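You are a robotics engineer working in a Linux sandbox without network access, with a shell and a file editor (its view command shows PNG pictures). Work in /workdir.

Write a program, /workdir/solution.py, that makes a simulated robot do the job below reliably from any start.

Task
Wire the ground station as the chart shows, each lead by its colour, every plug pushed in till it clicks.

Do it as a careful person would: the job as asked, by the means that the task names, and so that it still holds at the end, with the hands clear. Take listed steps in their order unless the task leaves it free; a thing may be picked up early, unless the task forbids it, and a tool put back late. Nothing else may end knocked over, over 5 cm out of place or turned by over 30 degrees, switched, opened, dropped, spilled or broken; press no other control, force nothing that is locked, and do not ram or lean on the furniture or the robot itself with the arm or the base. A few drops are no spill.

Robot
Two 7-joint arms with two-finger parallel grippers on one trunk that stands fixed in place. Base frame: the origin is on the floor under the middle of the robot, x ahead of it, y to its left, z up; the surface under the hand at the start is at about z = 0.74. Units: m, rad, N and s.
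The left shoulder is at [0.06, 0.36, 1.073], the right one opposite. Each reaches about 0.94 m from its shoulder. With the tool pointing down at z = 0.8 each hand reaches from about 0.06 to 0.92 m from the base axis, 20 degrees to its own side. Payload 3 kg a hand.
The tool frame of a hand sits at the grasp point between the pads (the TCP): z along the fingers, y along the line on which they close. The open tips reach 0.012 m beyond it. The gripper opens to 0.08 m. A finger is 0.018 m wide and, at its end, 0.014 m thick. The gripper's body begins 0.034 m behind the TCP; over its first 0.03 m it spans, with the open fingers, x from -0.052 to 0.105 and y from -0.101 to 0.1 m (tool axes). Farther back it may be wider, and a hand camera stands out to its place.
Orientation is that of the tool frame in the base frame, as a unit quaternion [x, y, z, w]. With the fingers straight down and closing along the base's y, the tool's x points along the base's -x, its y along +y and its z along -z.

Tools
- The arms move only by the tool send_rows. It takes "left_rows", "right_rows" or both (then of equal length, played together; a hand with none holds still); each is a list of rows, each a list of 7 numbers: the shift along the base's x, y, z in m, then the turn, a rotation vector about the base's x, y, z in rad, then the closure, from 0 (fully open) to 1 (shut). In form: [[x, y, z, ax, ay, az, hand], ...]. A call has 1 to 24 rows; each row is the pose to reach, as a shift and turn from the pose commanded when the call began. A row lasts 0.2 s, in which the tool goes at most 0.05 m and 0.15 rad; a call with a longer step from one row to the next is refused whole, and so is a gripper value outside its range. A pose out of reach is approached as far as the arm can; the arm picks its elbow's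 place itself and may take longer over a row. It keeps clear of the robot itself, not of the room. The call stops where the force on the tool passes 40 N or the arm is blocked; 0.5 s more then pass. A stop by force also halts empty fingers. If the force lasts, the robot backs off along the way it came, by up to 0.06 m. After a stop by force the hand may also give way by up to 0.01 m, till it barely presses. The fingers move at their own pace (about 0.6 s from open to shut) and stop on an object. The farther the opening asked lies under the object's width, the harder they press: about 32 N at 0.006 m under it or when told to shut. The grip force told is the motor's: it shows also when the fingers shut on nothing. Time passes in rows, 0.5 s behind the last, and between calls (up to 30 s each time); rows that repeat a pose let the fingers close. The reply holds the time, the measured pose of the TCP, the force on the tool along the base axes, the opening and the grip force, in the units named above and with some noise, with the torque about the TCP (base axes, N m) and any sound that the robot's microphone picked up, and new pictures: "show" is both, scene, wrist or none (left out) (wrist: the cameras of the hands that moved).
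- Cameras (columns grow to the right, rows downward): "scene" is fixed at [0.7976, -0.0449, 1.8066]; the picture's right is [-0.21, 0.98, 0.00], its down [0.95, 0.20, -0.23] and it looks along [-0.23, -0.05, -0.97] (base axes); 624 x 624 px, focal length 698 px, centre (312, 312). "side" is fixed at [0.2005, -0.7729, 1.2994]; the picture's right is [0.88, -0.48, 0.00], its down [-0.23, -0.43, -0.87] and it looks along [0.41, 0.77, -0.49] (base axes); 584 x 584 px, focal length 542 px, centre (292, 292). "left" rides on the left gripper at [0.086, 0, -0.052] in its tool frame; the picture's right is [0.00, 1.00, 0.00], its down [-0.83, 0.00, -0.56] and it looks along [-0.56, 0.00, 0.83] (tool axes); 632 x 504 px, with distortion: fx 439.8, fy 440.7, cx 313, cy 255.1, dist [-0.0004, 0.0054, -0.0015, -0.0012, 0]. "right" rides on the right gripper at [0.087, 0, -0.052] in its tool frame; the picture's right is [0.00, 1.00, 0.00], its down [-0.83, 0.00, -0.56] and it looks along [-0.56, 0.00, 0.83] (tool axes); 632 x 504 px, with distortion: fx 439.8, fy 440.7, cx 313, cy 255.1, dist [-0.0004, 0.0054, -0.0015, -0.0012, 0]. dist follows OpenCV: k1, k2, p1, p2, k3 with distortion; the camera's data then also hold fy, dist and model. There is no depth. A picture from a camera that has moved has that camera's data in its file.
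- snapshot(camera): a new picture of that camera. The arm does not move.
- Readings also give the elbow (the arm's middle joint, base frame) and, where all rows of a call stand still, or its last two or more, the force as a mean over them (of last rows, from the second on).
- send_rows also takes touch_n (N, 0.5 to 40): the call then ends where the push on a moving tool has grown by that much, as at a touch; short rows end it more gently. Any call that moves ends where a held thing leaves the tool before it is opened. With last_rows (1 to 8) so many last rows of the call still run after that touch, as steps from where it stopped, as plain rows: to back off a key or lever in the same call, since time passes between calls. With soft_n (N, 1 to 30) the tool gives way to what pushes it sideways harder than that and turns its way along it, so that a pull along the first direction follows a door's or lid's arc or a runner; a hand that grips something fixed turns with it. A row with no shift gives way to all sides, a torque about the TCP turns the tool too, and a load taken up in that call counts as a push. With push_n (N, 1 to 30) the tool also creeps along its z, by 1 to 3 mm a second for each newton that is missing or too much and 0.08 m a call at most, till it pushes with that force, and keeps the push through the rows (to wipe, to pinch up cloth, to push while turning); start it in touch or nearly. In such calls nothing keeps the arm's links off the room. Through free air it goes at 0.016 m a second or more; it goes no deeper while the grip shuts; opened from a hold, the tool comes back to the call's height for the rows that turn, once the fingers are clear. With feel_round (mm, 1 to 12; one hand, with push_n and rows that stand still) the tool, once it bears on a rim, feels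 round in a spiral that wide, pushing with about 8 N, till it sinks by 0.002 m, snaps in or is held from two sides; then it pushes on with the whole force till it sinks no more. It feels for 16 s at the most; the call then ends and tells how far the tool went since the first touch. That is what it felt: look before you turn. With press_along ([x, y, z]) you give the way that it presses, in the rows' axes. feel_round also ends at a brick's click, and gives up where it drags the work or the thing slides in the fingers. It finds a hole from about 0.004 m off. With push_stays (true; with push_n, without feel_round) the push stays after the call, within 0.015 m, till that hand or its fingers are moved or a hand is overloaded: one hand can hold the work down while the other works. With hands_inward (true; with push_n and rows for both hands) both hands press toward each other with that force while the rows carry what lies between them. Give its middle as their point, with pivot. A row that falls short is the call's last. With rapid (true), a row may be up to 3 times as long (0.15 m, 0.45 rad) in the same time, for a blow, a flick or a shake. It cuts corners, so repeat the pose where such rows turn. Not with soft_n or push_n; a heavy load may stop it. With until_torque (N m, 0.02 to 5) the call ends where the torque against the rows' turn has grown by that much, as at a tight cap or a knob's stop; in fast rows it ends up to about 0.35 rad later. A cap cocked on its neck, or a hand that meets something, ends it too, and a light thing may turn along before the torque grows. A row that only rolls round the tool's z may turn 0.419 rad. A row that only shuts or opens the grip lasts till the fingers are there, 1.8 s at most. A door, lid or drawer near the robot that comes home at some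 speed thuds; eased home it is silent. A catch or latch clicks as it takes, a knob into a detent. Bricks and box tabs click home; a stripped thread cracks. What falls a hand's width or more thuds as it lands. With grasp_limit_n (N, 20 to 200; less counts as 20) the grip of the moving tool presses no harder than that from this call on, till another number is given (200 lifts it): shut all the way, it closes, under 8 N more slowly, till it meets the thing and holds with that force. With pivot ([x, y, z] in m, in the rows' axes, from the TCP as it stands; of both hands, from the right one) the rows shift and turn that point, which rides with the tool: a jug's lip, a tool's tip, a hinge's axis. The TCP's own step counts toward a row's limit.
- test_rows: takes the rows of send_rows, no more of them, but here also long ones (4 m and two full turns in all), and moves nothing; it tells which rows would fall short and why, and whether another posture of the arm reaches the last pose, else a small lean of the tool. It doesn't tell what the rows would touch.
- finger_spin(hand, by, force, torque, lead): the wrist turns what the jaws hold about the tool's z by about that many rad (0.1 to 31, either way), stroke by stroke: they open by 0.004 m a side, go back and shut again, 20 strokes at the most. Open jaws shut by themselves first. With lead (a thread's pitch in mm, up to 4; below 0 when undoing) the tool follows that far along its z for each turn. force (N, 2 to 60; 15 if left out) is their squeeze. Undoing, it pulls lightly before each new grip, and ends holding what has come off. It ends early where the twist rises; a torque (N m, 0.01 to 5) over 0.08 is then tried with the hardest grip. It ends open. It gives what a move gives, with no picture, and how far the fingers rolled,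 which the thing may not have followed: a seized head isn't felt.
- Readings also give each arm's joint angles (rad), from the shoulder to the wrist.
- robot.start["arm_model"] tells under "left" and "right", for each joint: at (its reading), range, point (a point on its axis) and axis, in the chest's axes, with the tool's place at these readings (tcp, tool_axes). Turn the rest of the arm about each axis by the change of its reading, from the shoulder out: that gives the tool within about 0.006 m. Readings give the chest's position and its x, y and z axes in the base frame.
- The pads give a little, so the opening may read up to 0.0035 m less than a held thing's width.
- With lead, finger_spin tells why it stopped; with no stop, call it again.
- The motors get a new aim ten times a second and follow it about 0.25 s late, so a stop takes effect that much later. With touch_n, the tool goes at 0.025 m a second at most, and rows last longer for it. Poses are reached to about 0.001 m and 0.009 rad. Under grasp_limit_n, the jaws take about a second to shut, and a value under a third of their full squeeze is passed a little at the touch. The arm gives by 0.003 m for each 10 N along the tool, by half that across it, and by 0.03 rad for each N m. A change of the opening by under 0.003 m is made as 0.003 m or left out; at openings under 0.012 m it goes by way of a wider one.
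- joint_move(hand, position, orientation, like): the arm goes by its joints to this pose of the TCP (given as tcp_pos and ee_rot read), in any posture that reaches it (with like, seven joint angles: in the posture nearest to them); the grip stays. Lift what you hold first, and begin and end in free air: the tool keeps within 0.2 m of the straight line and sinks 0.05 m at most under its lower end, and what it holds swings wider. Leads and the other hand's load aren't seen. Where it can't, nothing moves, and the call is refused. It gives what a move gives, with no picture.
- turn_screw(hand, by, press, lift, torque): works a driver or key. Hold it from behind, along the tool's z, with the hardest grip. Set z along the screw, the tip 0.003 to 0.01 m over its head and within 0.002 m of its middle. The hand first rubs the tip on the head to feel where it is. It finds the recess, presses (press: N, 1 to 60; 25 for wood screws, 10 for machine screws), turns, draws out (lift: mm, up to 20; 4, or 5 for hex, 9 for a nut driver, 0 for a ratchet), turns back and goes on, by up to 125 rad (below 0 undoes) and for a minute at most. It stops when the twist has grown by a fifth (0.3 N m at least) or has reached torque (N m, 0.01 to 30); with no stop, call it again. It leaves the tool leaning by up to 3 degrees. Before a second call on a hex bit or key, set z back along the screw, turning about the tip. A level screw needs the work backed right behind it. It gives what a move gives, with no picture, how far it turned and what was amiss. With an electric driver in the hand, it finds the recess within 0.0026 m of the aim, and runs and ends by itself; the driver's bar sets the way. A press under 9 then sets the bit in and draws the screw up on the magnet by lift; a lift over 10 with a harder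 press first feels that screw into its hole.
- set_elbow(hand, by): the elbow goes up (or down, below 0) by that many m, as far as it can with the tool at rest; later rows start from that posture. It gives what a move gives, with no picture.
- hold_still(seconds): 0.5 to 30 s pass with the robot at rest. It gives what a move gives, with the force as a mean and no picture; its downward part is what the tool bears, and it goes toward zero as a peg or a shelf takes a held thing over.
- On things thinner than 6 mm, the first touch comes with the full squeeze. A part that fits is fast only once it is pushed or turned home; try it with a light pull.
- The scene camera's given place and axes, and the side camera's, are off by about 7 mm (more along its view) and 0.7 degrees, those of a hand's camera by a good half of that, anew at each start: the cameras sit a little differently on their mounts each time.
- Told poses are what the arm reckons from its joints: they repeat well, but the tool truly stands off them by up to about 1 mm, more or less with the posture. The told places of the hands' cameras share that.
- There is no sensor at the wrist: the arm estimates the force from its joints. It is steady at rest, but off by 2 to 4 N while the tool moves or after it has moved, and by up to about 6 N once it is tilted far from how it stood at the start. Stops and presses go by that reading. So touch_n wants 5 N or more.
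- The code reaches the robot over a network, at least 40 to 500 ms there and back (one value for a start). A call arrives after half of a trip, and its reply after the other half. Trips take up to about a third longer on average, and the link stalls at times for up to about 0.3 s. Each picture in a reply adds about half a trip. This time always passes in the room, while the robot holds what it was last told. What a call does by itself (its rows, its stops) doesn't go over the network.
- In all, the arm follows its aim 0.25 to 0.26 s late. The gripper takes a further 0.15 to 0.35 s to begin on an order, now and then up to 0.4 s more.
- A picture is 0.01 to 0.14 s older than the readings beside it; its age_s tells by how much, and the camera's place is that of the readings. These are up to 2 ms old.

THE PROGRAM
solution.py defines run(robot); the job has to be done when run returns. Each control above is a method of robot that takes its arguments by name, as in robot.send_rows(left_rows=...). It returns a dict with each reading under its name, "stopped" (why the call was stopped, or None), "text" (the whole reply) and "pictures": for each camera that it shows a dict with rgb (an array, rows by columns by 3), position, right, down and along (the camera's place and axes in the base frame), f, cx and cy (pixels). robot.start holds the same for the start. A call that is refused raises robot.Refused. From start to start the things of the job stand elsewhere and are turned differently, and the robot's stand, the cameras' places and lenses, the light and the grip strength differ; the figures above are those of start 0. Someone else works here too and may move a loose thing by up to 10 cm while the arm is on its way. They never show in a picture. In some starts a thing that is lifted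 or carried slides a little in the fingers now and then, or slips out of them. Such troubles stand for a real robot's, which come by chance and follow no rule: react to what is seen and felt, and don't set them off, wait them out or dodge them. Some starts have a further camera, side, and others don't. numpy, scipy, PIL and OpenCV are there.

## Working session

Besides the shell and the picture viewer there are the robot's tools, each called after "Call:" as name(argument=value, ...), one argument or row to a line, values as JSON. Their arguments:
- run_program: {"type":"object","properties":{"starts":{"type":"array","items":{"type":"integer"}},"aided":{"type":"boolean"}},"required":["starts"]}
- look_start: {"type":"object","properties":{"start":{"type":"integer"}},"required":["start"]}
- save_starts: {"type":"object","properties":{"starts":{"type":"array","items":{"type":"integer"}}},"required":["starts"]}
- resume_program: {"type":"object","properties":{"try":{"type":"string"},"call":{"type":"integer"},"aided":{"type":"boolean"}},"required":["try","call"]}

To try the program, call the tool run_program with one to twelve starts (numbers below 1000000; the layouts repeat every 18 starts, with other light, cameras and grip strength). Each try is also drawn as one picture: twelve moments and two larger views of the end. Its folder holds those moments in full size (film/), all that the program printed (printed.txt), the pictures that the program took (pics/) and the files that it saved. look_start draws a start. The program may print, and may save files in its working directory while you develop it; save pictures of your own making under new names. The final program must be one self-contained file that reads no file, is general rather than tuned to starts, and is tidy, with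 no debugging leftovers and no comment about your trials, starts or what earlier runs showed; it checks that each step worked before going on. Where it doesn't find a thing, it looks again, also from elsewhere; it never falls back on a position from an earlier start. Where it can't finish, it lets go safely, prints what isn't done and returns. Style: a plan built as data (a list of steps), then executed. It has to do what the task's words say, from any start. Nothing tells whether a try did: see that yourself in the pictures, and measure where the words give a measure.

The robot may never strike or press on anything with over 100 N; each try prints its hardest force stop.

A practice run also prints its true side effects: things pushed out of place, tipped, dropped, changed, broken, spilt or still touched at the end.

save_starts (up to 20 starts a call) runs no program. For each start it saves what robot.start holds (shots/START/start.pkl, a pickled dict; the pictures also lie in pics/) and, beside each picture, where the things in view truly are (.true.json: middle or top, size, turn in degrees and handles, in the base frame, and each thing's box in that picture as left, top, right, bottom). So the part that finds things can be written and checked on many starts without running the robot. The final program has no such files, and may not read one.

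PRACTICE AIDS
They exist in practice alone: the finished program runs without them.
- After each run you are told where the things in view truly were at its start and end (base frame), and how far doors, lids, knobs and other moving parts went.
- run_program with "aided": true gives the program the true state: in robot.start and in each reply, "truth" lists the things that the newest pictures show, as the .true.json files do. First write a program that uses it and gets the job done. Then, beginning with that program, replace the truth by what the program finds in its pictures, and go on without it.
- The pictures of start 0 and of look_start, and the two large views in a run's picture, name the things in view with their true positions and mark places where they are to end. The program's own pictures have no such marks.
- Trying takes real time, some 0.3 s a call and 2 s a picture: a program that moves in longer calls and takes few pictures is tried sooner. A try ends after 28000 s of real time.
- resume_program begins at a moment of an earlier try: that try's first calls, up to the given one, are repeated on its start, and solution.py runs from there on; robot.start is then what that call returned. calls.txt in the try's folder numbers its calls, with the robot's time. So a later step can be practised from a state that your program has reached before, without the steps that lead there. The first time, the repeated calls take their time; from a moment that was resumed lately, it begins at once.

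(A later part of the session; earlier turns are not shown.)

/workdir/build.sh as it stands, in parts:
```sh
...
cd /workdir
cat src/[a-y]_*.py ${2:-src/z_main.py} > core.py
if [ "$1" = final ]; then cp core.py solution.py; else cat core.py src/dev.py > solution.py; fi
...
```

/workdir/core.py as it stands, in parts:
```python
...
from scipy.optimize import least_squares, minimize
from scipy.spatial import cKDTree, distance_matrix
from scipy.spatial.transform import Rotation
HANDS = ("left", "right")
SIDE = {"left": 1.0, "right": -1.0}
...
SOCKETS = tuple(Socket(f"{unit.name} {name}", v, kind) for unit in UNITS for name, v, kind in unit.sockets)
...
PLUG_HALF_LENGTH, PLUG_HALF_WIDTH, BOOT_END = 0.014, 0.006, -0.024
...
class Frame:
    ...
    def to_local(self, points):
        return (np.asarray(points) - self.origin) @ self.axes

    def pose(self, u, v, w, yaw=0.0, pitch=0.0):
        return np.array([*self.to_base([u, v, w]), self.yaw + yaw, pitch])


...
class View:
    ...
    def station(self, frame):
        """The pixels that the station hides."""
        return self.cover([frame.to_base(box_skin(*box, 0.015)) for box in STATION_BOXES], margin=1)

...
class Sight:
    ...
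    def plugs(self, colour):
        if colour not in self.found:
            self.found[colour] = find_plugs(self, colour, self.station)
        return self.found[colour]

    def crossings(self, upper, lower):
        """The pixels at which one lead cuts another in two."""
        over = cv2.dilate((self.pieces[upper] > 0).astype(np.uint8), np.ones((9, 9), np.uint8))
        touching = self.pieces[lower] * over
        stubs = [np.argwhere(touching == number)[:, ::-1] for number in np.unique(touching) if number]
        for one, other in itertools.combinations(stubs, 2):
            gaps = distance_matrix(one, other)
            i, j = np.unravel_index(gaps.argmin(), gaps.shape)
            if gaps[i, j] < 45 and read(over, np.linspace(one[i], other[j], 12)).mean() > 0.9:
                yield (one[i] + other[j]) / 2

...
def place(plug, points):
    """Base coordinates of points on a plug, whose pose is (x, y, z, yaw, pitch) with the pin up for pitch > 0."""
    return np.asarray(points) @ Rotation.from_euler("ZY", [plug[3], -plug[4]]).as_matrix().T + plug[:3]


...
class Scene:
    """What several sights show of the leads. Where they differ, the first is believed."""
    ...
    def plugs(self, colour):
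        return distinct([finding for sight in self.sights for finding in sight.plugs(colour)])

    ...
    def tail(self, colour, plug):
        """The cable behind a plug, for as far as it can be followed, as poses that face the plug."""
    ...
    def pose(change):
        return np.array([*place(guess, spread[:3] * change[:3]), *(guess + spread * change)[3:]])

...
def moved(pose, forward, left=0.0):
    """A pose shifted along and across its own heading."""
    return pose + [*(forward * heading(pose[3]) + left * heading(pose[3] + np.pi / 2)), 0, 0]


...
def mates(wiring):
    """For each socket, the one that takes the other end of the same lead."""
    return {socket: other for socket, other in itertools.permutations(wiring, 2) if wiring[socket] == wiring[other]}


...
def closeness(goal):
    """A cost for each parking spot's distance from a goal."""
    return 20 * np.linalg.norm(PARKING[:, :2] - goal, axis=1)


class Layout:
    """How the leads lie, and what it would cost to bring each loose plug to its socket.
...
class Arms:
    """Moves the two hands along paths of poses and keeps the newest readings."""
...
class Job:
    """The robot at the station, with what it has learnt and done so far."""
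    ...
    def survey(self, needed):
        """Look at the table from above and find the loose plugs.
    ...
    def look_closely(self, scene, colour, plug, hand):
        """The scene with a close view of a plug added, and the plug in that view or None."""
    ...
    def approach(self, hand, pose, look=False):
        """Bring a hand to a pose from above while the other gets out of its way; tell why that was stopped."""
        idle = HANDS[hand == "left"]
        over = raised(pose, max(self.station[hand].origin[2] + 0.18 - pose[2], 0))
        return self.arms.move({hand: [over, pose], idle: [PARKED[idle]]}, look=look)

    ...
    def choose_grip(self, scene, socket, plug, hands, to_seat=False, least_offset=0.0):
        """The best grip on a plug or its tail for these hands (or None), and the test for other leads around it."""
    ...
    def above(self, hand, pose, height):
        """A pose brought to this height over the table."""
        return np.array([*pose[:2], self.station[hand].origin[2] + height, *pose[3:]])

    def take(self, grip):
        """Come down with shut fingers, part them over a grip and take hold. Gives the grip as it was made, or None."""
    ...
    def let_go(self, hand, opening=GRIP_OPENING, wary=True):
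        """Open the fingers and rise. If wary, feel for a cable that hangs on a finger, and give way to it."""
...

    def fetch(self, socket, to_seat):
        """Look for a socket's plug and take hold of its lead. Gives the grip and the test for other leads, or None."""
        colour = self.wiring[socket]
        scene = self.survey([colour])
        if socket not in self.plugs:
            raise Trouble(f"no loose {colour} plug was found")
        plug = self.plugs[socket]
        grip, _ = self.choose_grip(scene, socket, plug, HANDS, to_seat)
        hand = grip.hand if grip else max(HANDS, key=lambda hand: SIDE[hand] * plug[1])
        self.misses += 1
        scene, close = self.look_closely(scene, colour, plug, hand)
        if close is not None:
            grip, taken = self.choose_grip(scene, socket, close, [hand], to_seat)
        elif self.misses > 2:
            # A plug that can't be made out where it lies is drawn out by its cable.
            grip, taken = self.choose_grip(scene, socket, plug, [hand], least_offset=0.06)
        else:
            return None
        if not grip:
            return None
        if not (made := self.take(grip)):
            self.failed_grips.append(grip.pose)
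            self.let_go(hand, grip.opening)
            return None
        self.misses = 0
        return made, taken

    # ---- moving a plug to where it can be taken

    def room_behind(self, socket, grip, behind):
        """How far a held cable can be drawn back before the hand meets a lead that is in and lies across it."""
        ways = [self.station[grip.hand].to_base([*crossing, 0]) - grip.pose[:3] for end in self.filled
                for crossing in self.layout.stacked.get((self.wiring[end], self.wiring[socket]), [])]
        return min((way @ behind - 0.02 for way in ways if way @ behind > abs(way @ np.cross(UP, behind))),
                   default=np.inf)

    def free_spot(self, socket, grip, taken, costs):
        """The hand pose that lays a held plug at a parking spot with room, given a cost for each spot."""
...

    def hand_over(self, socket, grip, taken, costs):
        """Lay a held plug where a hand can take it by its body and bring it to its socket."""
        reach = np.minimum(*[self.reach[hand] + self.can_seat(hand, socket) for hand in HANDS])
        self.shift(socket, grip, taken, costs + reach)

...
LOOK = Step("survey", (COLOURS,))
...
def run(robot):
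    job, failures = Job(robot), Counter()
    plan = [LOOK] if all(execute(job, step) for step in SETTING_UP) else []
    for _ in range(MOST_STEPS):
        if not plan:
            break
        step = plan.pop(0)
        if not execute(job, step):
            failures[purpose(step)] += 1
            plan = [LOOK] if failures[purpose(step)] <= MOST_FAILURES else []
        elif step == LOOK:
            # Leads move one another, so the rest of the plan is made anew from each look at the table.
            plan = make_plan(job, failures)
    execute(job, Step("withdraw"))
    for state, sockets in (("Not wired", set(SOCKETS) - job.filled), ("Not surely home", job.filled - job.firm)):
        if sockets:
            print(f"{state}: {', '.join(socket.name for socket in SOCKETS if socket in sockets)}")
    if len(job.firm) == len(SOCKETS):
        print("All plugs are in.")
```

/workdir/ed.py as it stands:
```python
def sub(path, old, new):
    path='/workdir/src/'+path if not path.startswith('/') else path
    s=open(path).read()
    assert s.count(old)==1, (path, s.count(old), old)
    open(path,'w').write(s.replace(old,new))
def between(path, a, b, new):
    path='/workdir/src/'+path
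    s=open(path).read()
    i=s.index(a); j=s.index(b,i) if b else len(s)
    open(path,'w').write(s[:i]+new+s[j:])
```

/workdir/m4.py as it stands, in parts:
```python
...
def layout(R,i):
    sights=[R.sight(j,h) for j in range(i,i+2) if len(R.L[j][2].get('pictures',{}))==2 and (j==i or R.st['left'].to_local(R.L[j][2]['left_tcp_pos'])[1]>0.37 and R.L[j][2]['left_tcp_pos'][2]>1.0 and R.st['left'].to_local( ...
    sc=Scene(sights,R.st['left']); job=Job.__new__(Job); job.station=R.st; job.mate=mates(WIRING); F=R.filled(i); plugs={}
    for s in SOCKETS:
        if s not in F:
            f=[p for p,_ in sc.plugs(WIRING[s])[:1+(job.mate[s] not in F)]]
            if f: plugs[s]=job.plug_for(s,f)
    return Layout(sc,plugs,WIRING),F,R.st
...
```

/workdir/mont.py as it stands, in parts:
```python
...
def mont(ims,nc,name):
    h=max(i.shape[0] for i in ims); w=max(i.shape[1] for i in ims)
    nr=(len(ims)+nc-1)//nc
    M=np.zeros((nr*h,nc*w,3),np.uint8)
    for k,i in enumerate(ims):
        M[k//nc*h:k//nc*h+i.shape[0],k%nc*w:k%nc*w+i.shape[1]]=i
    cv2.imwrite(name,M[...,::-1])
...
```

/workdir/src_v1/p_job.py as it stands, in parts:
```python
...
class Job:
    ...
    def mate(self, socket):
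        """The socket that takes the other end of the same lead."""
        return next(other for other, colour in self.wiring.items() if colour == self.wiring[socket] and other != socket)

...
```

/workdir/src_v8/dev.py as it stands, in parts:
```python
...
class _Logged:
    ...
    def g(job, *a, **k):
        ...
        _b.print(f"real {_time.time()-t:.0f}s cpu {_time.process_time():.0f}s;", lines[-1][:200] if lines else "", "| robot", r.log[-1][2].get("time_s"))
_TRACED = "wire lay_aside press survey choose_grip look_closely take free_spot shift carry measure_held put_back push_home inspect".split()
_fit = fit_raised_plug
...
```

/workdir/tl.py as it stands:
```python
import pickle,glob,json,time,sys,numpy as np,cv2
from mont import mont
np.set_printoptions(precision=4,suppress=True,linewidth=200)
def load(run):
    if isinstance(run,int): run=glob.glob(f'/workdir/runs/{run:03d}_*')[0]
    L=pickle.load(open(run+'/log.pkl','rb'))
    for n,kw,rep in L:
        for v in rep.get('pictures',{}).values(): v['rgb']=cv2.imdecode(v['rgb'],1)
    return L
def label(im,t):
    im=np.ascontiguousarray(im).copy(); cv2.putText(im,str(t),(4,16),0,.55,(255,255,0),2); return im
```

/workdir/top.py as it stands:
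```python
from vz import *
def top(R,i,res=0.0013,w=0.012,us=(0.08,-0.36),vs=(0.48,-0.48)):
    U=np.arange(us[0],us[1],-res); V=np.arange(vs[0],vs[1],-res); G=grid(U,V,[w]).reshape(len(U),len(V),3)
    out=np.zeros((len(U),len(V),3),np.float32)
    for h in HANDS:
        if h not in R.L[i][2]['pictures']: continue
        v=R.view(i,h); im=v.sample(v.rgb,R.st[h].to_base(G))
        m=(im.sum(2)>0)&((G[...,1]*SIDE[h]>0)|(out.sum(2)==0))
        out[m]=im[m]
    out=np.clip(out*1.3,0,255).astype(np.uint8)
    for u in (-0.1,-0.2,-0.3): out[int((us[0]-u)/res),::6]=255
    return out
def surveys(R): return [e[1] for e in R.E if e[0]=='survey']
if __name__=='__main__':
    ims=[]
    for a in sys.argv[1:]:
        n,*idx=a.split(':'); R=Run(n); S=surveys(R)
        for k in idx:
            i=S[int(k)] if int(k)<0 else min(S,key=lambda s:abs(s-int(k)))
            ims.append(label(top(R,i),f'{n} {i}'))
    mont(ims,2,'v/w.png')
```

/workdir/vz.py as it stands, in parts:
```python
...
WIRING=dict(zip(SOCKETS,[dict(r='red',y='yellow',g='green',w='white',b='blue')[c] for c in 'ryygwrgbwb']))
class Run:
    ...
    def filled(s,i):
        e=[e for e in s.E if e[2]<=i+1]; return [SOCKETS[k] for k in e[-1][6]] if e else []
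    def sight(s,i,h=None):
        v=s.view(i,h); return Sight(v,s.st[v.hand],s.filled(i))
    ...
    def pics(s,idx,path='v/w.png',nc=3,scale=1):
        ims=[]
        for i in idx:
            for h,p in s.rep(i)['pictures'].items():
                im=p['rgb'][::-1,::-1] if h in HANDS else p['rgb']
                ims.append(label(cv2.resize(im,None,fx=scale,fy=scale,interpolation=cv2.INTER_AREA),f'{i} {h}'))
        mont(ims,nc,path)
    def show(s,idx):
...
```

View /workdir/v/w.png

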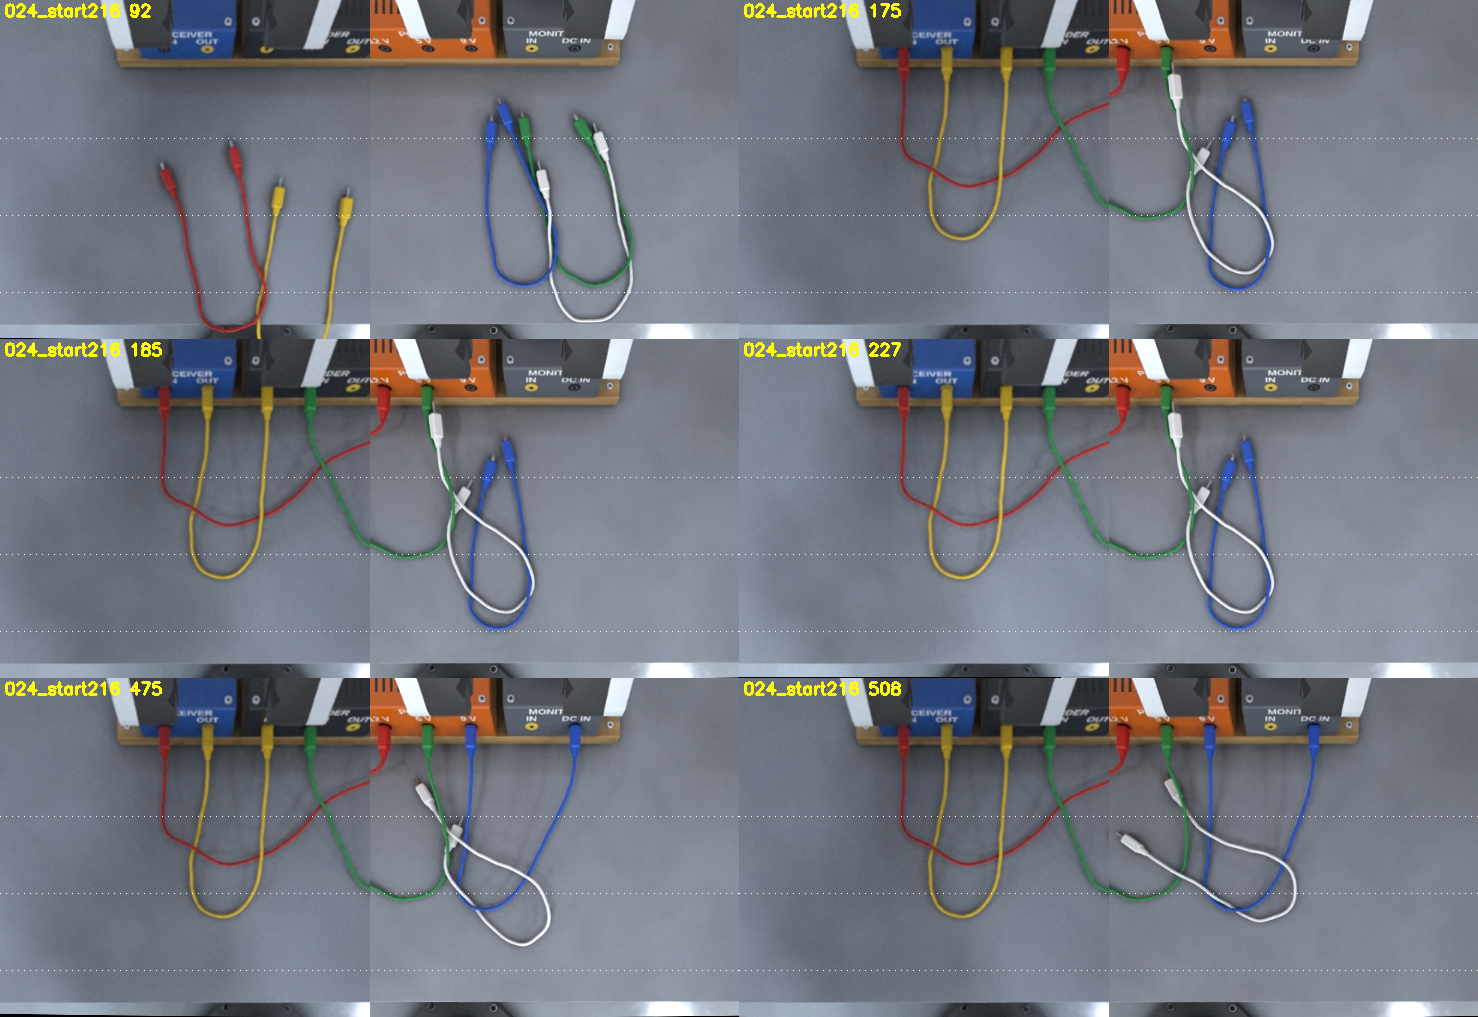

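```bash
cd /workdir && python3 tr.py 024_start217 024_start233 | grep -v -E "^ +([0-9]|[1-8][0-9]) " | cut -c1-130; grep PLAN runs/024_start233/trace.txt | cut -c1-140 | head -20; python3 top.py 024_start233:100:150:200:250:300:-1
```

```text
== 024_start217
    98 SCRAMBLED
  ok: 2y 1y 4w 8wc d9bt d6g d3g 9b
    202 WIRE #7blue
    204 choose_grip -> (G(1 L [-92 23 15 35° 3°] off2 D side))
    208 < l row2 touch None
    208 take -> None
    213 choose_grip -> (G(2 R [-94 4 15 43° 3°] off7 D side))
    219 held [ 4 -0 -0 -0 -1] 0.085
    224 push_home -> True
  ok: 3g 6g d0rt 5r 0r p p p p p p p p p p
  INSPECT 0:-0. 1:1.1 2:1.5 5:0.2 6:-0.2 7:-0.1 3:1.2 4:1.4 8:-0.2 9:0.1
    413 All plugs are in.
== 024_start233
    98 SCRAMBLED
  ok: d2y d0r d5r 1y 2y 4w 8w d7bt d6g d3g 9b
    243 WIRE #7blue
    245 choose_grip -> (G(5 R [-109 22 13 -35° 3°] off64 shift))
    250 free_spot -> [-161 -68 13 -35° 3°]
    254 < r row10 touch None
    258 choose_grip -> (G(3 R [-174 -51 14 -52° 3°] off12 D crowded side))
    262 < r row2 touch None
    262 take -> None
    267 choose_grip -> (G(0 R [-143 -53 14 -61° 3°] off2 D))
    274 held [10 -0 -1 -1. 3] 0.114
    279 push_home -> True
  ok: 3g 6g 5r 0r p p p p p p p p p p
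  INSPECT 0:0.3 1:1.1 2:1. 5:0.6 6:0.6 7:0.3 3:0.4 4:0.5 8:-0. 9:0.1
    458 All plugs are in.
[99 271.1] PLAN y>b b>y w>b | d2y d0r d5r 1y 2y 4w 8w d6g d3g 9b 7b 3g 6g 5r 0r i
[112 309.6] PLAN w>b | d0r d5r 1y 2y 4w 8w d6g d3g 9b 7b 3g 6g 5r 0r i
[137 375.7] PLAN w>b | 1y 2y 4w 8w d6g d3g 9b 7b 3g 6g 5r 0r i
[165 459.9] PLAN y>b w>b | 4w 8w d7b d6g d3g 9b 7b 3g 6g 5r 0r i
[192 538.1] PLAN y>b w>b | d7b d6g d3g 9b 7b 3g 6g 5r 0r i
[204 578.5] PLAN y>b w>b | d6g d3g 9b 7b 3g 6g 5r 0r i
[229 655.3] PLAN y>b w>b | 9b 7b 3g 6g 5r 0r i
[280 827.4] PLAN  | 3g 6g 5r 0r i
[312 932.3] PLAN  | 5r 0r i
[341 1028.2] PLAN  | i
```

View /workdir/v/w.png

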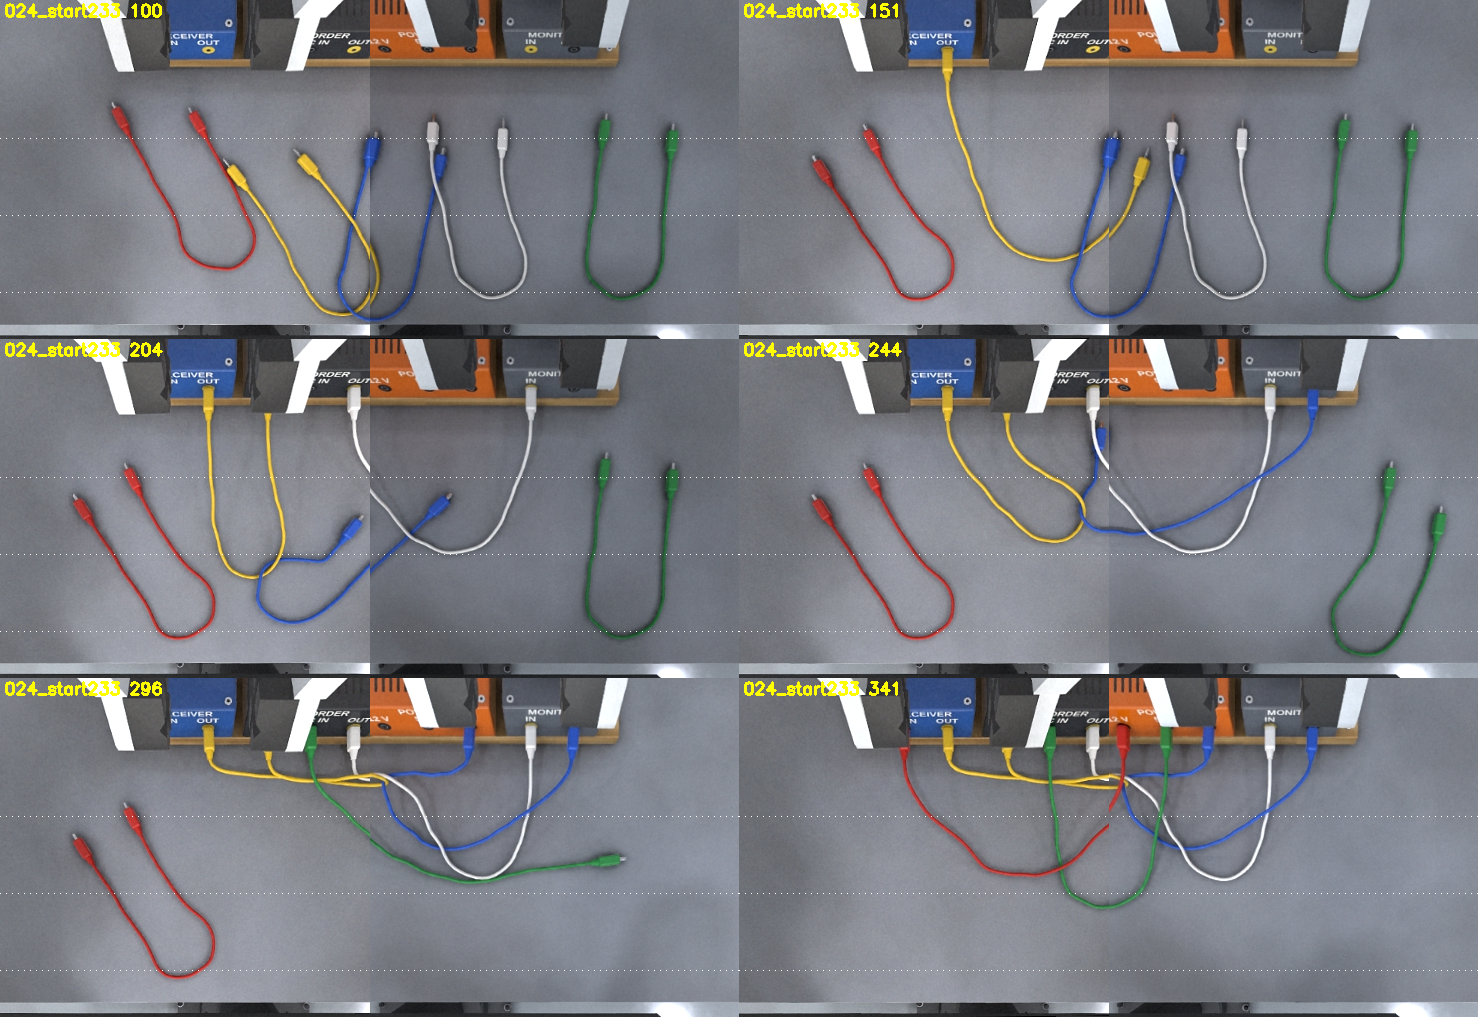

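```bash
cd /workdir && grep -n -E "passed|40|  F " runs/024_start217/trace.txt | grep -E "<|F " | cut -c1-200 | head; python3 - <<'EOF'
from vz import *
R=Run('024_start216')
e=[e for e in R.E if e[0]=='survey' and e[2]>=226][1]; print(e[1:3],{k:(R.st['left'].to_local(v[:3])*1000).round() for k,v in e[4][0].items()})
sights=[R.sight(j,h) for j in range(e[1],e[2]) if len(R.L[j][2].get('pictures',{}))==2 for h in HANDS]
sc=Scene(sights,R.st['left'])
for p,s in sc.plugs('white'): print((R.st['left'].to_local(p[:3])*1000).round(),np.degrees(p[3:]).round(),round(s,2),len(sc.tail('white',p)))
R.pics([231,236],nc=4,scale=0.7)
EOF
```

```text
31:[59 165.4]    < stopped in row 6 (left hand): the force on the tool passed its limit at 40 N (the readings are from after the stop); the commanded pose is now the mea None
221:[314 965.6]    F left [-24.3, 1.7, 9.2]
230:[358 1053.3]    F left [-23.4, 7.3, 8.8]
233:[369 1075.9]    F left [-26.2, 8.0, 9.9]
(227, 231) {4: array([-30., -85.,   6.]), 7: array([ -90., -154.,    6.]), 8: array([ -25., -120.,    7.]), 9: array([ -64., -180.,    6.])}
[-30. -85.   6.] [5. 0.] 0.86 0
[ -25. -120.    7.] [-0.  3.] 0.8 0
[-25. -99.   7.] [4. 1.] 0.71 0
[-124. -117.    6.] [-31.  -0.] 0.64 25
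```

View /workdir/v/w.png

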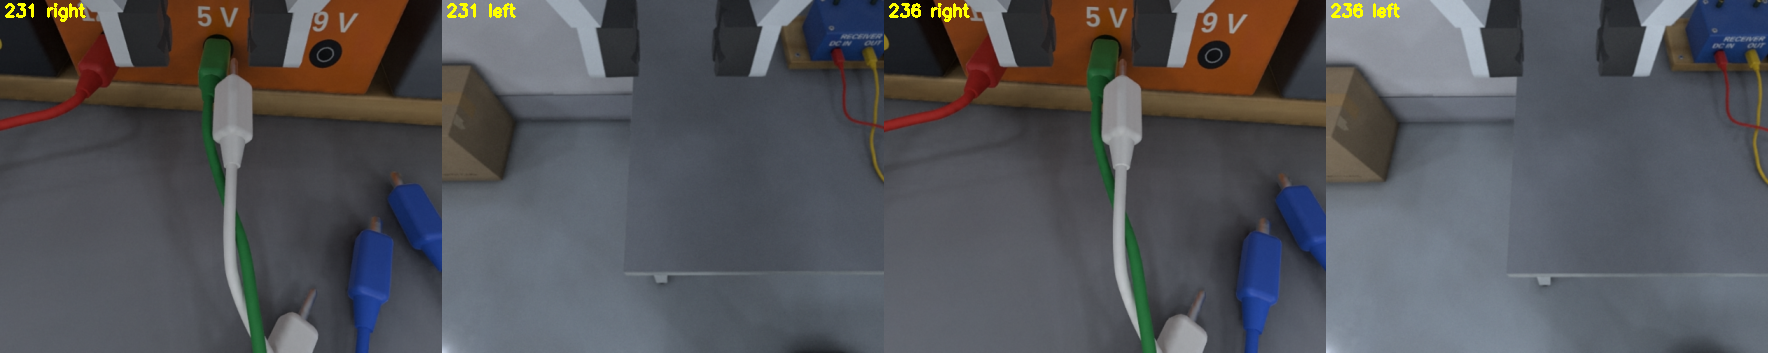

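```bash
cd /workdir && sed -n 22,36p runs/024_start217/trace.txt | cut -c1-150; python3 -c "
from vz import *
R=Run('024_start217')
R.show(range(56,62))
R.pics([56],nc=2,scale=0.8)
" | cut -c1-190 | grep -v -E "TEXT|\{'stopped"
```

```text
[43 123.0]   look_closely -> ([-119.0 -195.3 7.3 -14° -2.0°])
[43 123.0]   choose_grip -> (G(4.4 right [-120.9 -194.8 18.9 -14° 3.0°] off2 shift crowded))
[48 134.1]   take -> G(4.4 right [-120.9 -194.8 18.9 -14° 3.0°] off2 shift crowded)
[53 147.1]   survey -> #0red[-153.1 274.3 6.0 20° -0.1°] #1yellow[-37.4 167.4 5.9 -21° -1.1°] #2yellow[-79.1 89.2 6.8 -16° -0.1°] #3green[-20.9 -288.4
[53 147.1] SCRAMBLE yellow [-0.0583  0.1283] [-0.0939  0.1816] -8.0
[54 150.5]   survey -> #0red[-153.2 274.2 6.0 21° -0.0°] #1yellow[-37.4 167.5 5.9 -21° -1.2°] #2yellow[-78.8 89.4 6.8 -16° -0.3°] #3green[-21.0 -288.1
[54 150.5]   choose_grip -> (G(3.8 left [-48.7 171.6 16.0 -3° 11.0°] off12 shift))
[55 155.9]   look_closely -> ([-35.7 169.6 6.2 -21° -1.6°])
[55 155.9]   choose_grip -> (G(4.9 left [-73.1 183.7 13.3 -21° 3.0°] off40 shift))
[59 165.4]    < stopped in row 6 (left hand): the force on the tool passed its limit at 40 N (the readings are from after the stop); the commanded pos
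[60 167.2]   take -> G(4.9 left [-72.9 183.9 13.6 -21° 2.9°] off40 shift)
[65 183.2]   survey -> #0red[-153.5 274.9 5.9 18° 0.5°] #1yellow[-87.3 226.8 5.9 -17° -0.2°] #2yellow[-79.1 89.8 6.8 -16° -0.5°] #3green[-21.1 -288.0 
[65 183.2]   choose_grip -> (G(2.2 left [-81.0 90.3 15.0 -16° 3.0°] off2 shift))
[66 188.4]   look_closely -> ([-77.5 90.0 6.1 -17° -1.7°])
[66 188.4]   choose_grip -> (G(2.2 left [-79.4 90.5 15.0 -17° 3.0°] off2 shift))
56 send_rows {'left_rows': 3} 158.3  
     left [-73.  184.2  79.9] [-21.3   3. ] last row [-0.0121  0.0077 -0.005   0.     -0.     -0.0056  1.    ] F [0.4, 1.6, 1.7] w 0.0 q [0.714, 0.414, -0.52, 2.365, 0.539, 0.414, -0.63]
57 send_rows {'touch_n': 10, 'left_rows': 7} 161.5  
     left [-73.5 183.7  27.5] [-21.2   2.9] last row [ 0.      0.     -0.0523  0.      0.      0.      1.    ] F [-0.1, 1.8, 1.6] w 0.0 q [0.621, 0.55, -0.396, 2.314, 0.688, 0.332, -0.744]
58 send_rows {'left_rows': 3} 163.3  
     left [-73.5 183.7  27.5] [-21.2   2.9] last row [0.  0.  0.  0.  0.  0.  0.8] F [-0.2, 1.8, 1.6] w 0.016 q [0.621, 0.55, -0.396, 2.314, 0.688, 0.332, -0.744]
59 send_rows {'touch_n': 7, 'left_rows': 6} 165.4 stopped in row 6 (left hand): the force on the tool passed its limit at 40 N (the readings 
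     left [-72.9 183.9  13.6] [-21.2   2.9] last row [ 0.      0.     -0.0145  0.      0.      0.      0.8   ] F [-0.6, 0.4, 1.1] w 0.016 q [0.59, 0.586, -0.361, 2.297, 0.714, 0.309, -0.766]
     {'stops so far': '1, the hardest at 40 N', 'stopped in row 6 (left hand)': 'the force on the tool passed its limit at 40 N (the readings are from after the stop); the commanded pose is 
60 send_rows {'left_rows': 3} 167.2  
     left [-72.9 183.9  13.7] [-21.2   3. ] last row [ 0.      0.      0.      0.0006 -0.0002  0.      1.    ] F [-0.7, 0.4, 1.2] w 0.0027 q [0.59, 0.586, -0.361, 2.297, 0.716, 0.309, -0.766
     {'stops so far': '1, the hardest at 40 N'}
61 send_rows {'touch_n': 10, 'left_rows': 14} 173.7  
     left [-124.3  240.7   21.2] [-21.2   2.9] last row [-0.0512  0.057   0.008   0.      0.      0.      1.    ] F [0.2, 0.7, 3.9] w 0.0027 q [0.466, 0.475, -0.314, 2.477, 0.763, 0.22, -0.9
     {'stops so far': '1, the hardest at 40 N'}Traceback (most recent call last):
  File "<string>", line 5, in <module>
    R.pics([56],nc=2,scale=0.8)
    ~~~~~~^^^^^^^^^^^^^^^^^^^^^
  File "/workdir/vz.py", line 44, in pics
    mont(ims,nc,path)
    ~~~~^^^^^^^^^^^^^
  File "/workdir/mont.py", line 3, in mont
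    h=max(i.shape[0] for i in ims); w=max(i.shape[1] for i in ims)
ValueError: max() iterable argument is empty
```

View /workdir/v/w.png

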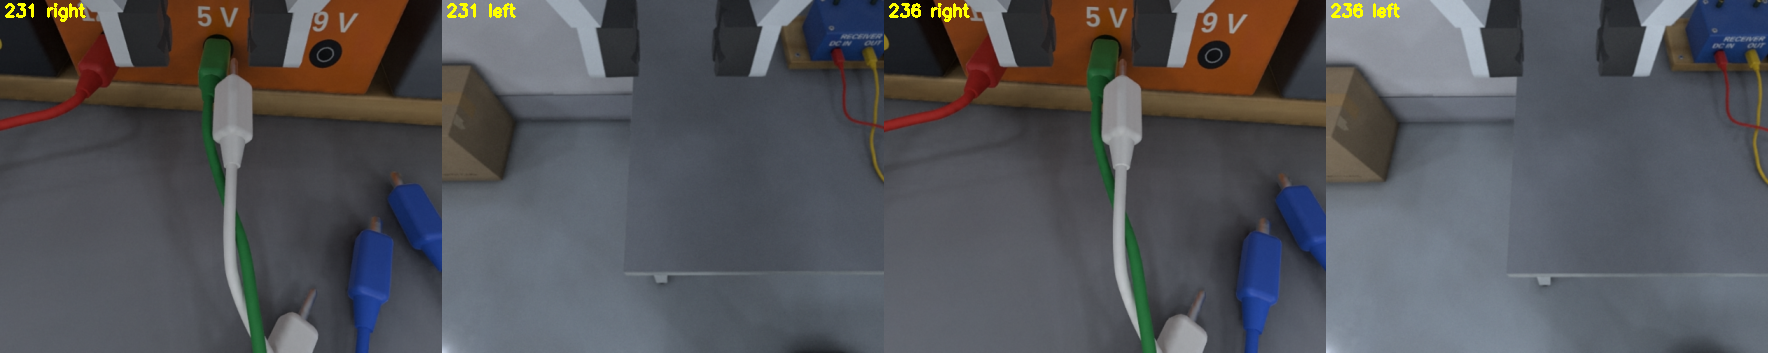

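```bash
cd /workdir && python3 - <<'EOF'
from ed import *
sub('a_base.py','from scipy.spatial import cKDTree','from scipy.sparse.csgraph import dijkstra\nfrom scipy.spatial import cKDTree')
sub('e_leads.py','''    def crossings(self, upper, lower):
        """The places where''','''    def stand_ins(self, colour, spot, far_end):
        """Poses from which a cable can be followed as from a plug, where it runs alone and flat on the table.

        They face the end of the lead that lies at a spot (u, v), or its far end, and begin nearest to that end.
        """
        course = self.course(colour)
        if not len(course):
            return
        gaps = distance_matrix(course, course)
        run = dijkstra(gaps * (1 + (gaps / 0.02) ** 2), indices=cKDTree(course).query(spot)[1]) * (1 - 2 * far_end)
        for near in gaps[np.argsort(run)[::4]] < 0.02:
            middle = course[near].mean(axis=0)
            width, length = np.linalg.eigvalsh((course[near] - middle).T @ (course[near] - middle))
            if near.sum() > 4 and width < 0.12 * length:
                u, v = -run[near] @ (course[near] - middle)
                yield moved(self.station.pose(*middle, PLUG_HALF_WIDTH, np.arctan2(v, u)), -BOOT_END)

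    def crossings(self, upper, lower):
        """The places where''')
between('p_job.py','    def fetch(self, socket, to_seat):','    # ---- moving a plug to where it can be taken','''    def seize(self, grip):
        """Try a grip. Gives it as it was made, or lets go, bears the miss in mind and gives None."""
        if made := self.take(grip):
            self.misses = 0
        else:
            self.failed_grips.append(grip.pose)
            self.let_go(grip.hand, grip.opening)
        return made

    def fetch(self, socket, to_seat):
        """Look for a socket's plug and take hold of its lead. Gives the grip and the test for other leads, or None."""
        colour = self.wiring[socket]
        scene = self.survey([colour])
        self.misses += 1
        if socket in self.plugs:
            plug = self.plugs[socket]
            grip, _ = self.choose_grip(scene, socket, plug, HANDS, to_seat)
            hand = grip.hand if grip else max(HANDS, key=lambda hand: SIDE[hand] * plug[1])
            closer, close = self.look_closely(scene, colour, plug, hand)
            grip, taken = (None, None) if close is None else self.choose_grip(closer, socket, close, [hand], to_seat)
            if grip:
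                return (made, taken) if (made := self.seize(grip)) else None
        if self.misses > 2:
            self.draw_out(scene, socket)
        return None

''')
sub('p_job.py','''    def hand_over(self, socket, grip, taken, costs):''','''    def draw_out(self, scene, socket):
        """Draw a lead along by its cable, for when its plug can't be found or taken where it lies."""
        unseen = socket not in self.plugs
        spot = (-0.06, self.mate[socket].v) if unseen else self.layout.spots[socket][:2]
        for plug in scene.stand_ins(self.wiring[socket], spot, far_end=unseen):
            grip, taken = self.choose_grip(scene, socket, plug, HANDS, least_offset=0.06)
            if grip:
                stopped = self.approach(grip.hand, self.above(grip.hand, grip.entry, 0.12))
                if not stopped and (made := self.seize(grip)):
                    self.shift(socket, made, taken, closeness(scene.station.to_local(place(plug, [-0.08, 0, 0]))[:2]))
                return

    def hand_over(self, socket, grip, taken, costs):''')
sub('z_main.py','''        elif step == LOOK:
''','''        elif step.action == "wire":
            # With one more plug in, the leads lie differently, so what has failed is worth trying again.
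            failures.clear()
        elif step == LOOK:
''')
sub('dev.py','_TRACED = "wire','_TRACED = "draw_out wire')
EOF
./build.sh dev && python3 lint.py core.py && grep -n "def seize" -B3 -A32 src/p_job.py | sed -n 26,40p; cp final_v1.py solution.py
cat > m9.py <<'EOF'
from vz import *
from top import top
import time,sys
def test(name,call,sock,unseen=False):
    R=Run(name); e=min([e for e in R.E if e[0]=='survey'],key=lambda e:abs(e[1]-call))
    sights=[R.sight(j,h) for j in range(e[1],e[2]) if len(R.L[j][2].get('pictures',{}))==2 for h in HANDS]
    sc=Scene(sights,R.st['left']); job=Job.__new__(Job); job.station=R.st; job.wiring=WIRING; job.mate=mates(WIRING); job.filled=set(R.filled(e[1]))
    job.plugs={SOCKETS[k]:v for k,v in e[4][0].items() if not(unseen and WIRING[SOCKETS[k]]==WIRING[SOCKETS[sock]])}; job.failed_grips=[]; job.shifts=0
    job.layout=Layout(sc,job.plugs,WIRING); job.arms=Arms.__new__(Arms); job.arms.pose={}
    im=top(R,e[1]); st=R.st['left']
    def px(p): u,v,_=st.to_local(p[:3]); return (int((0.48-v)/0.0013),int((0.08-u)/0.0013))
    job.approach=lambda *a:None; job.seize=lambda g:g
    def shift(s,g,taken,costs):
        job.arms.pose[g.hand]=g.pose; goal=job.free_spot(s,g,taken,costs)
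        cv2.circle(im,px(g.plug),4,(255,0,255),1); cv2.arrowedLine(im,px(g.pose),px(goal),(0,255,255),2)
        print(name,call,sock,g.hand,round(g.cost,1),g.offset,(st.to_local(g.pose[:3])*1e3).round(),(st.to_local(goal[:3])*1e3).round())
    job.shift=shift; t=time.time(); job.draw_out(sc,SOCKETS[sock]); print(' ',round(time.time()-t,1),'s')
    return label(im,f'{name} {call} {sock} {unseen}')
mont([test('024_start216',227,4),test('024_start216',227,8),test('024_start216',475,4,True),test('022_start7525',84,7,True),test('024_start233',244,7,True),test('018_start114',146,8,True)],2,'v/w.png')
EOF
python3 m9.py
```

```text
lines 1746 long [] trailing []
['        print(f"Step {step.action} failed: {trouble}")', '            print(f"{state}: {\', \'.join(socket.name for socket in SOCKETS if socket in sockets)}")', '        print("All plugs are in.")']
triple blank []
225-        if self.misses > 2:
226-            self.draw_out(scene, socket)
227-        return None
228-
229-    # ---- moving a plug to where it can be taken
230-
231-    def room_behind(self, socket, grip, behind):
232-        """How far a held cable can be drawn back before the hand meets a lead that is in and lies across it."""
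233-        ways = [self.station[grip.hand].to_base([*crossing, 0]) - grip.pose[:3] for end in self.filled
234-                for crossing in self.layout.stacked.get((self.wiring[end], self.wiring[socket]), [])]
235-        return min((way @ behind - 0.02 for way in ways if way @ behind > abs(way @ np.cross(UP, behind))),
024_start216 227 4 right 6.7 0.216 [-172. -169.   13.] [-139. -210.   13.]
  0.8 s
024_start216 227 8 right 6.6 0.208 [-172. -170.   13.] [-134. -222.   13.]
  0.8 s
024_start216 475 4 right 5.2 0.064 [-259. -176.   13.] [-305. -229.   13.]
  74.4 s
022_start7525 84 7 left 5.3 0.064 [-128.  -80.   13.] [-113. -144.   13.]
  0.1 s
024_start233 244 7 right 5.2 0.064 [-114.   23.   13.] [-181.   31.   13.]
  0.1 s
018_start114 146 8 right 5.1 0.064 [-190. -200.   13.] [-262. -180.   13.]
  0.1 s
```

View /workdir/v/w.png

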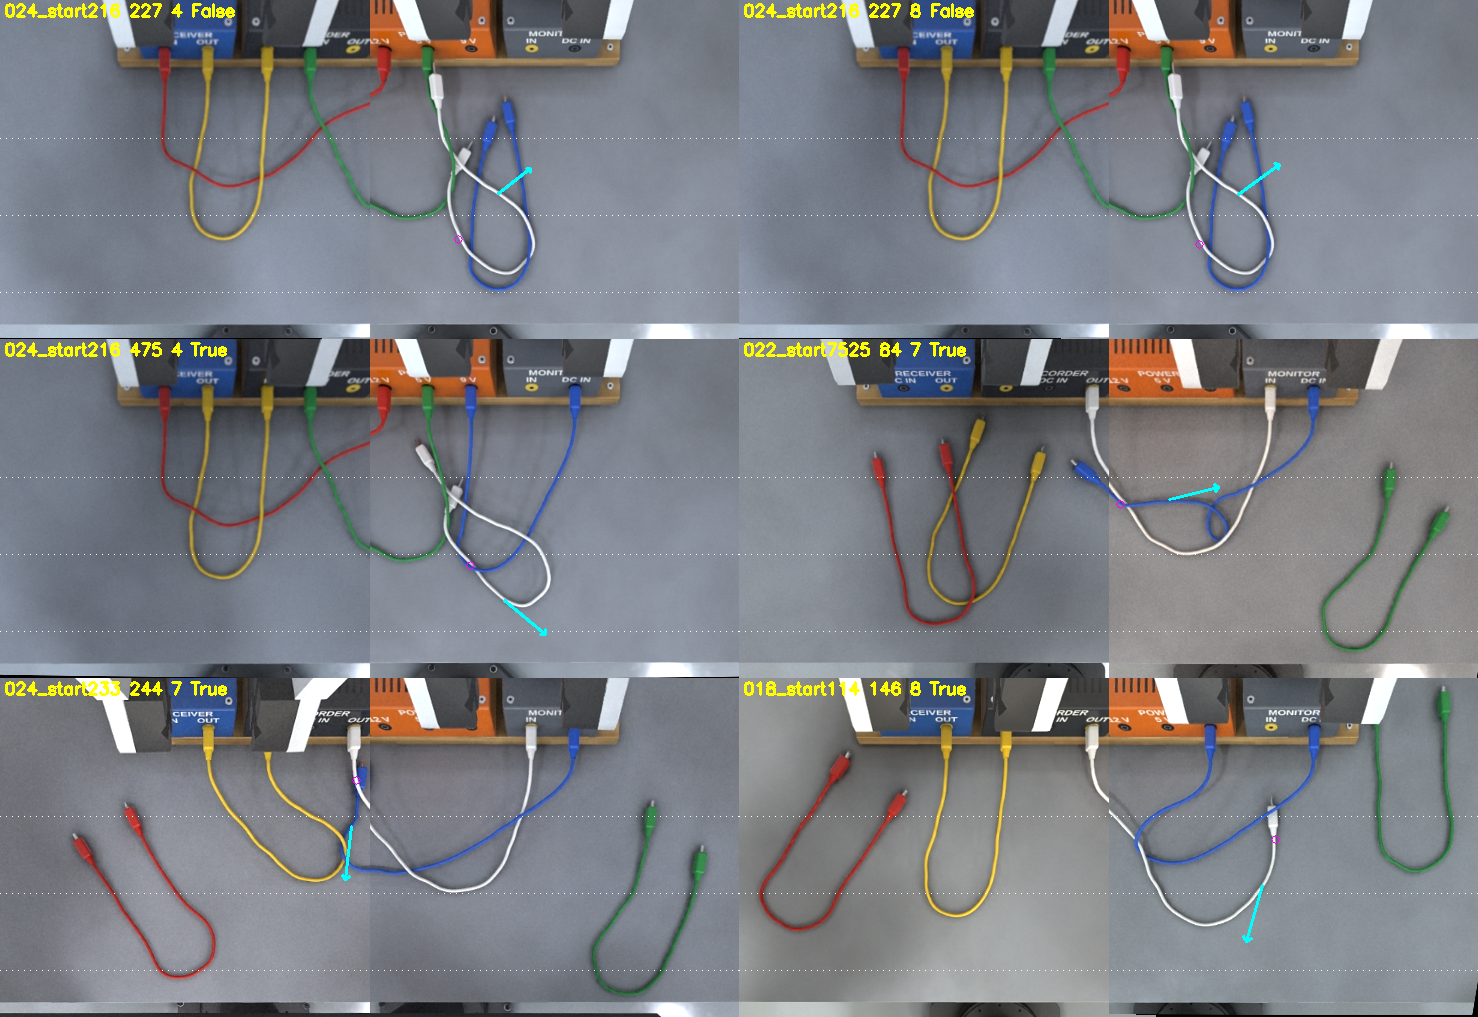

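```bash
cd /workdir && md5sum solution.py final_v1.py && ls src && wc -l src/*.py && cat m9.py
```

```text
9dff1f273bbcbf9457753baf497a99f6  solution.py
9dff1f273bbcbf9457753baf497a99f6  final_v1.py
a_base.py
b_view.py
c_station.py
d_chart.py
dev.py
e_leads.py
exp_latch.py
exp_survey.py
f_raised.py
g_grips.py
h_order.py
inject.py
m_arms.py
p_job.py
scramble.py
z_main.py
   111 src/a_base.py
   107 src/b_view.py
   159 src/c_station.py
    67 src/d_chart.py
    84 src/dev.py
   257 src/e_leads.py
    47 src/exp_latch.py
    16 src/exp_survey.py
    67 src/f_raised.py
   128 src/g_grips.py
   224 src/h_order.py
    38 src/inject.py
   120 src/m_arms.py
   447 src/p_job.py
    34 src/scramble.py
    59 src/z_main.py
  1965 total
from vz import *
from top import top
import time,sys
def test(name,call,sock,unseen=False):
    R=Run(name); e=min([e for e in R.E if e[0]=='survey'],key=lambda e:abs(e[1]-call))
    sights=[R.sight(j,h) for j in range(e[1],e[2]) if len(R.L[j][2].get('pictures',{}))==2 for h in HANDS]
    sc=Scene(sights,R.st['left']); job=Job.__new__(Job); job.station=R.st; job.wiring=WIRING; job.mate=mates(WIRING); job.filled=set(R.filled(e[1]))
    job.plugs={SOCKETS[k]:v for k,v in e[4][0].items() if not(unseen and WIRING[SOCKETS[k]]==WIRING[SOCKETS[sock]])}; job.failed_grips=[]; job.shifts=0
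    job.layout=Layout(sc,job.plugs,WIRING); job.arms=Arms.__new__(Arms); job.arms.pose={}
    im=top(R,e[1]); st=R.st['left']
    def px(p): u,v,_=st.to_local(p[:3]); return (int((0.48-v)/0.0013),int((0.08-u)/0.0013))
    job.approach=lambda *a:None; job.seize=lambda g:g
    def shift(s,g,taken,costs):
        job.arms.pose[g.hand]=g.pose; goal=job.free_spot(s,g,taken,costs)
        cv2.circle(im,px(g.plug),4,(255,0,255),1); cv2.arrowedLine(im,px(g.pose),px(goal),(0,255,255),2)
        print(name,call,sock,g.hand,round(g.cost,1),g.offset,(st.to_local(g.pose[:3])*1e3).round(),(st.to_local(goal[:3])*1e3).round())
    job.shift=shift; t=time.time(); job.draw_out(sc,SOCKETS[sock]); print(' ',round(time.time()-t,1),'s')
    return label(im,f'{name} {call} {sock} {unseen}')
mont([test('024_start216',227,4),test('024_start216',227,8),test('024_start216',475,4,True),test('022_start7525',84,7,True),test('024_start233',244,7,True),test('018_start114',146,8,True)],2,'v/w.png')
```

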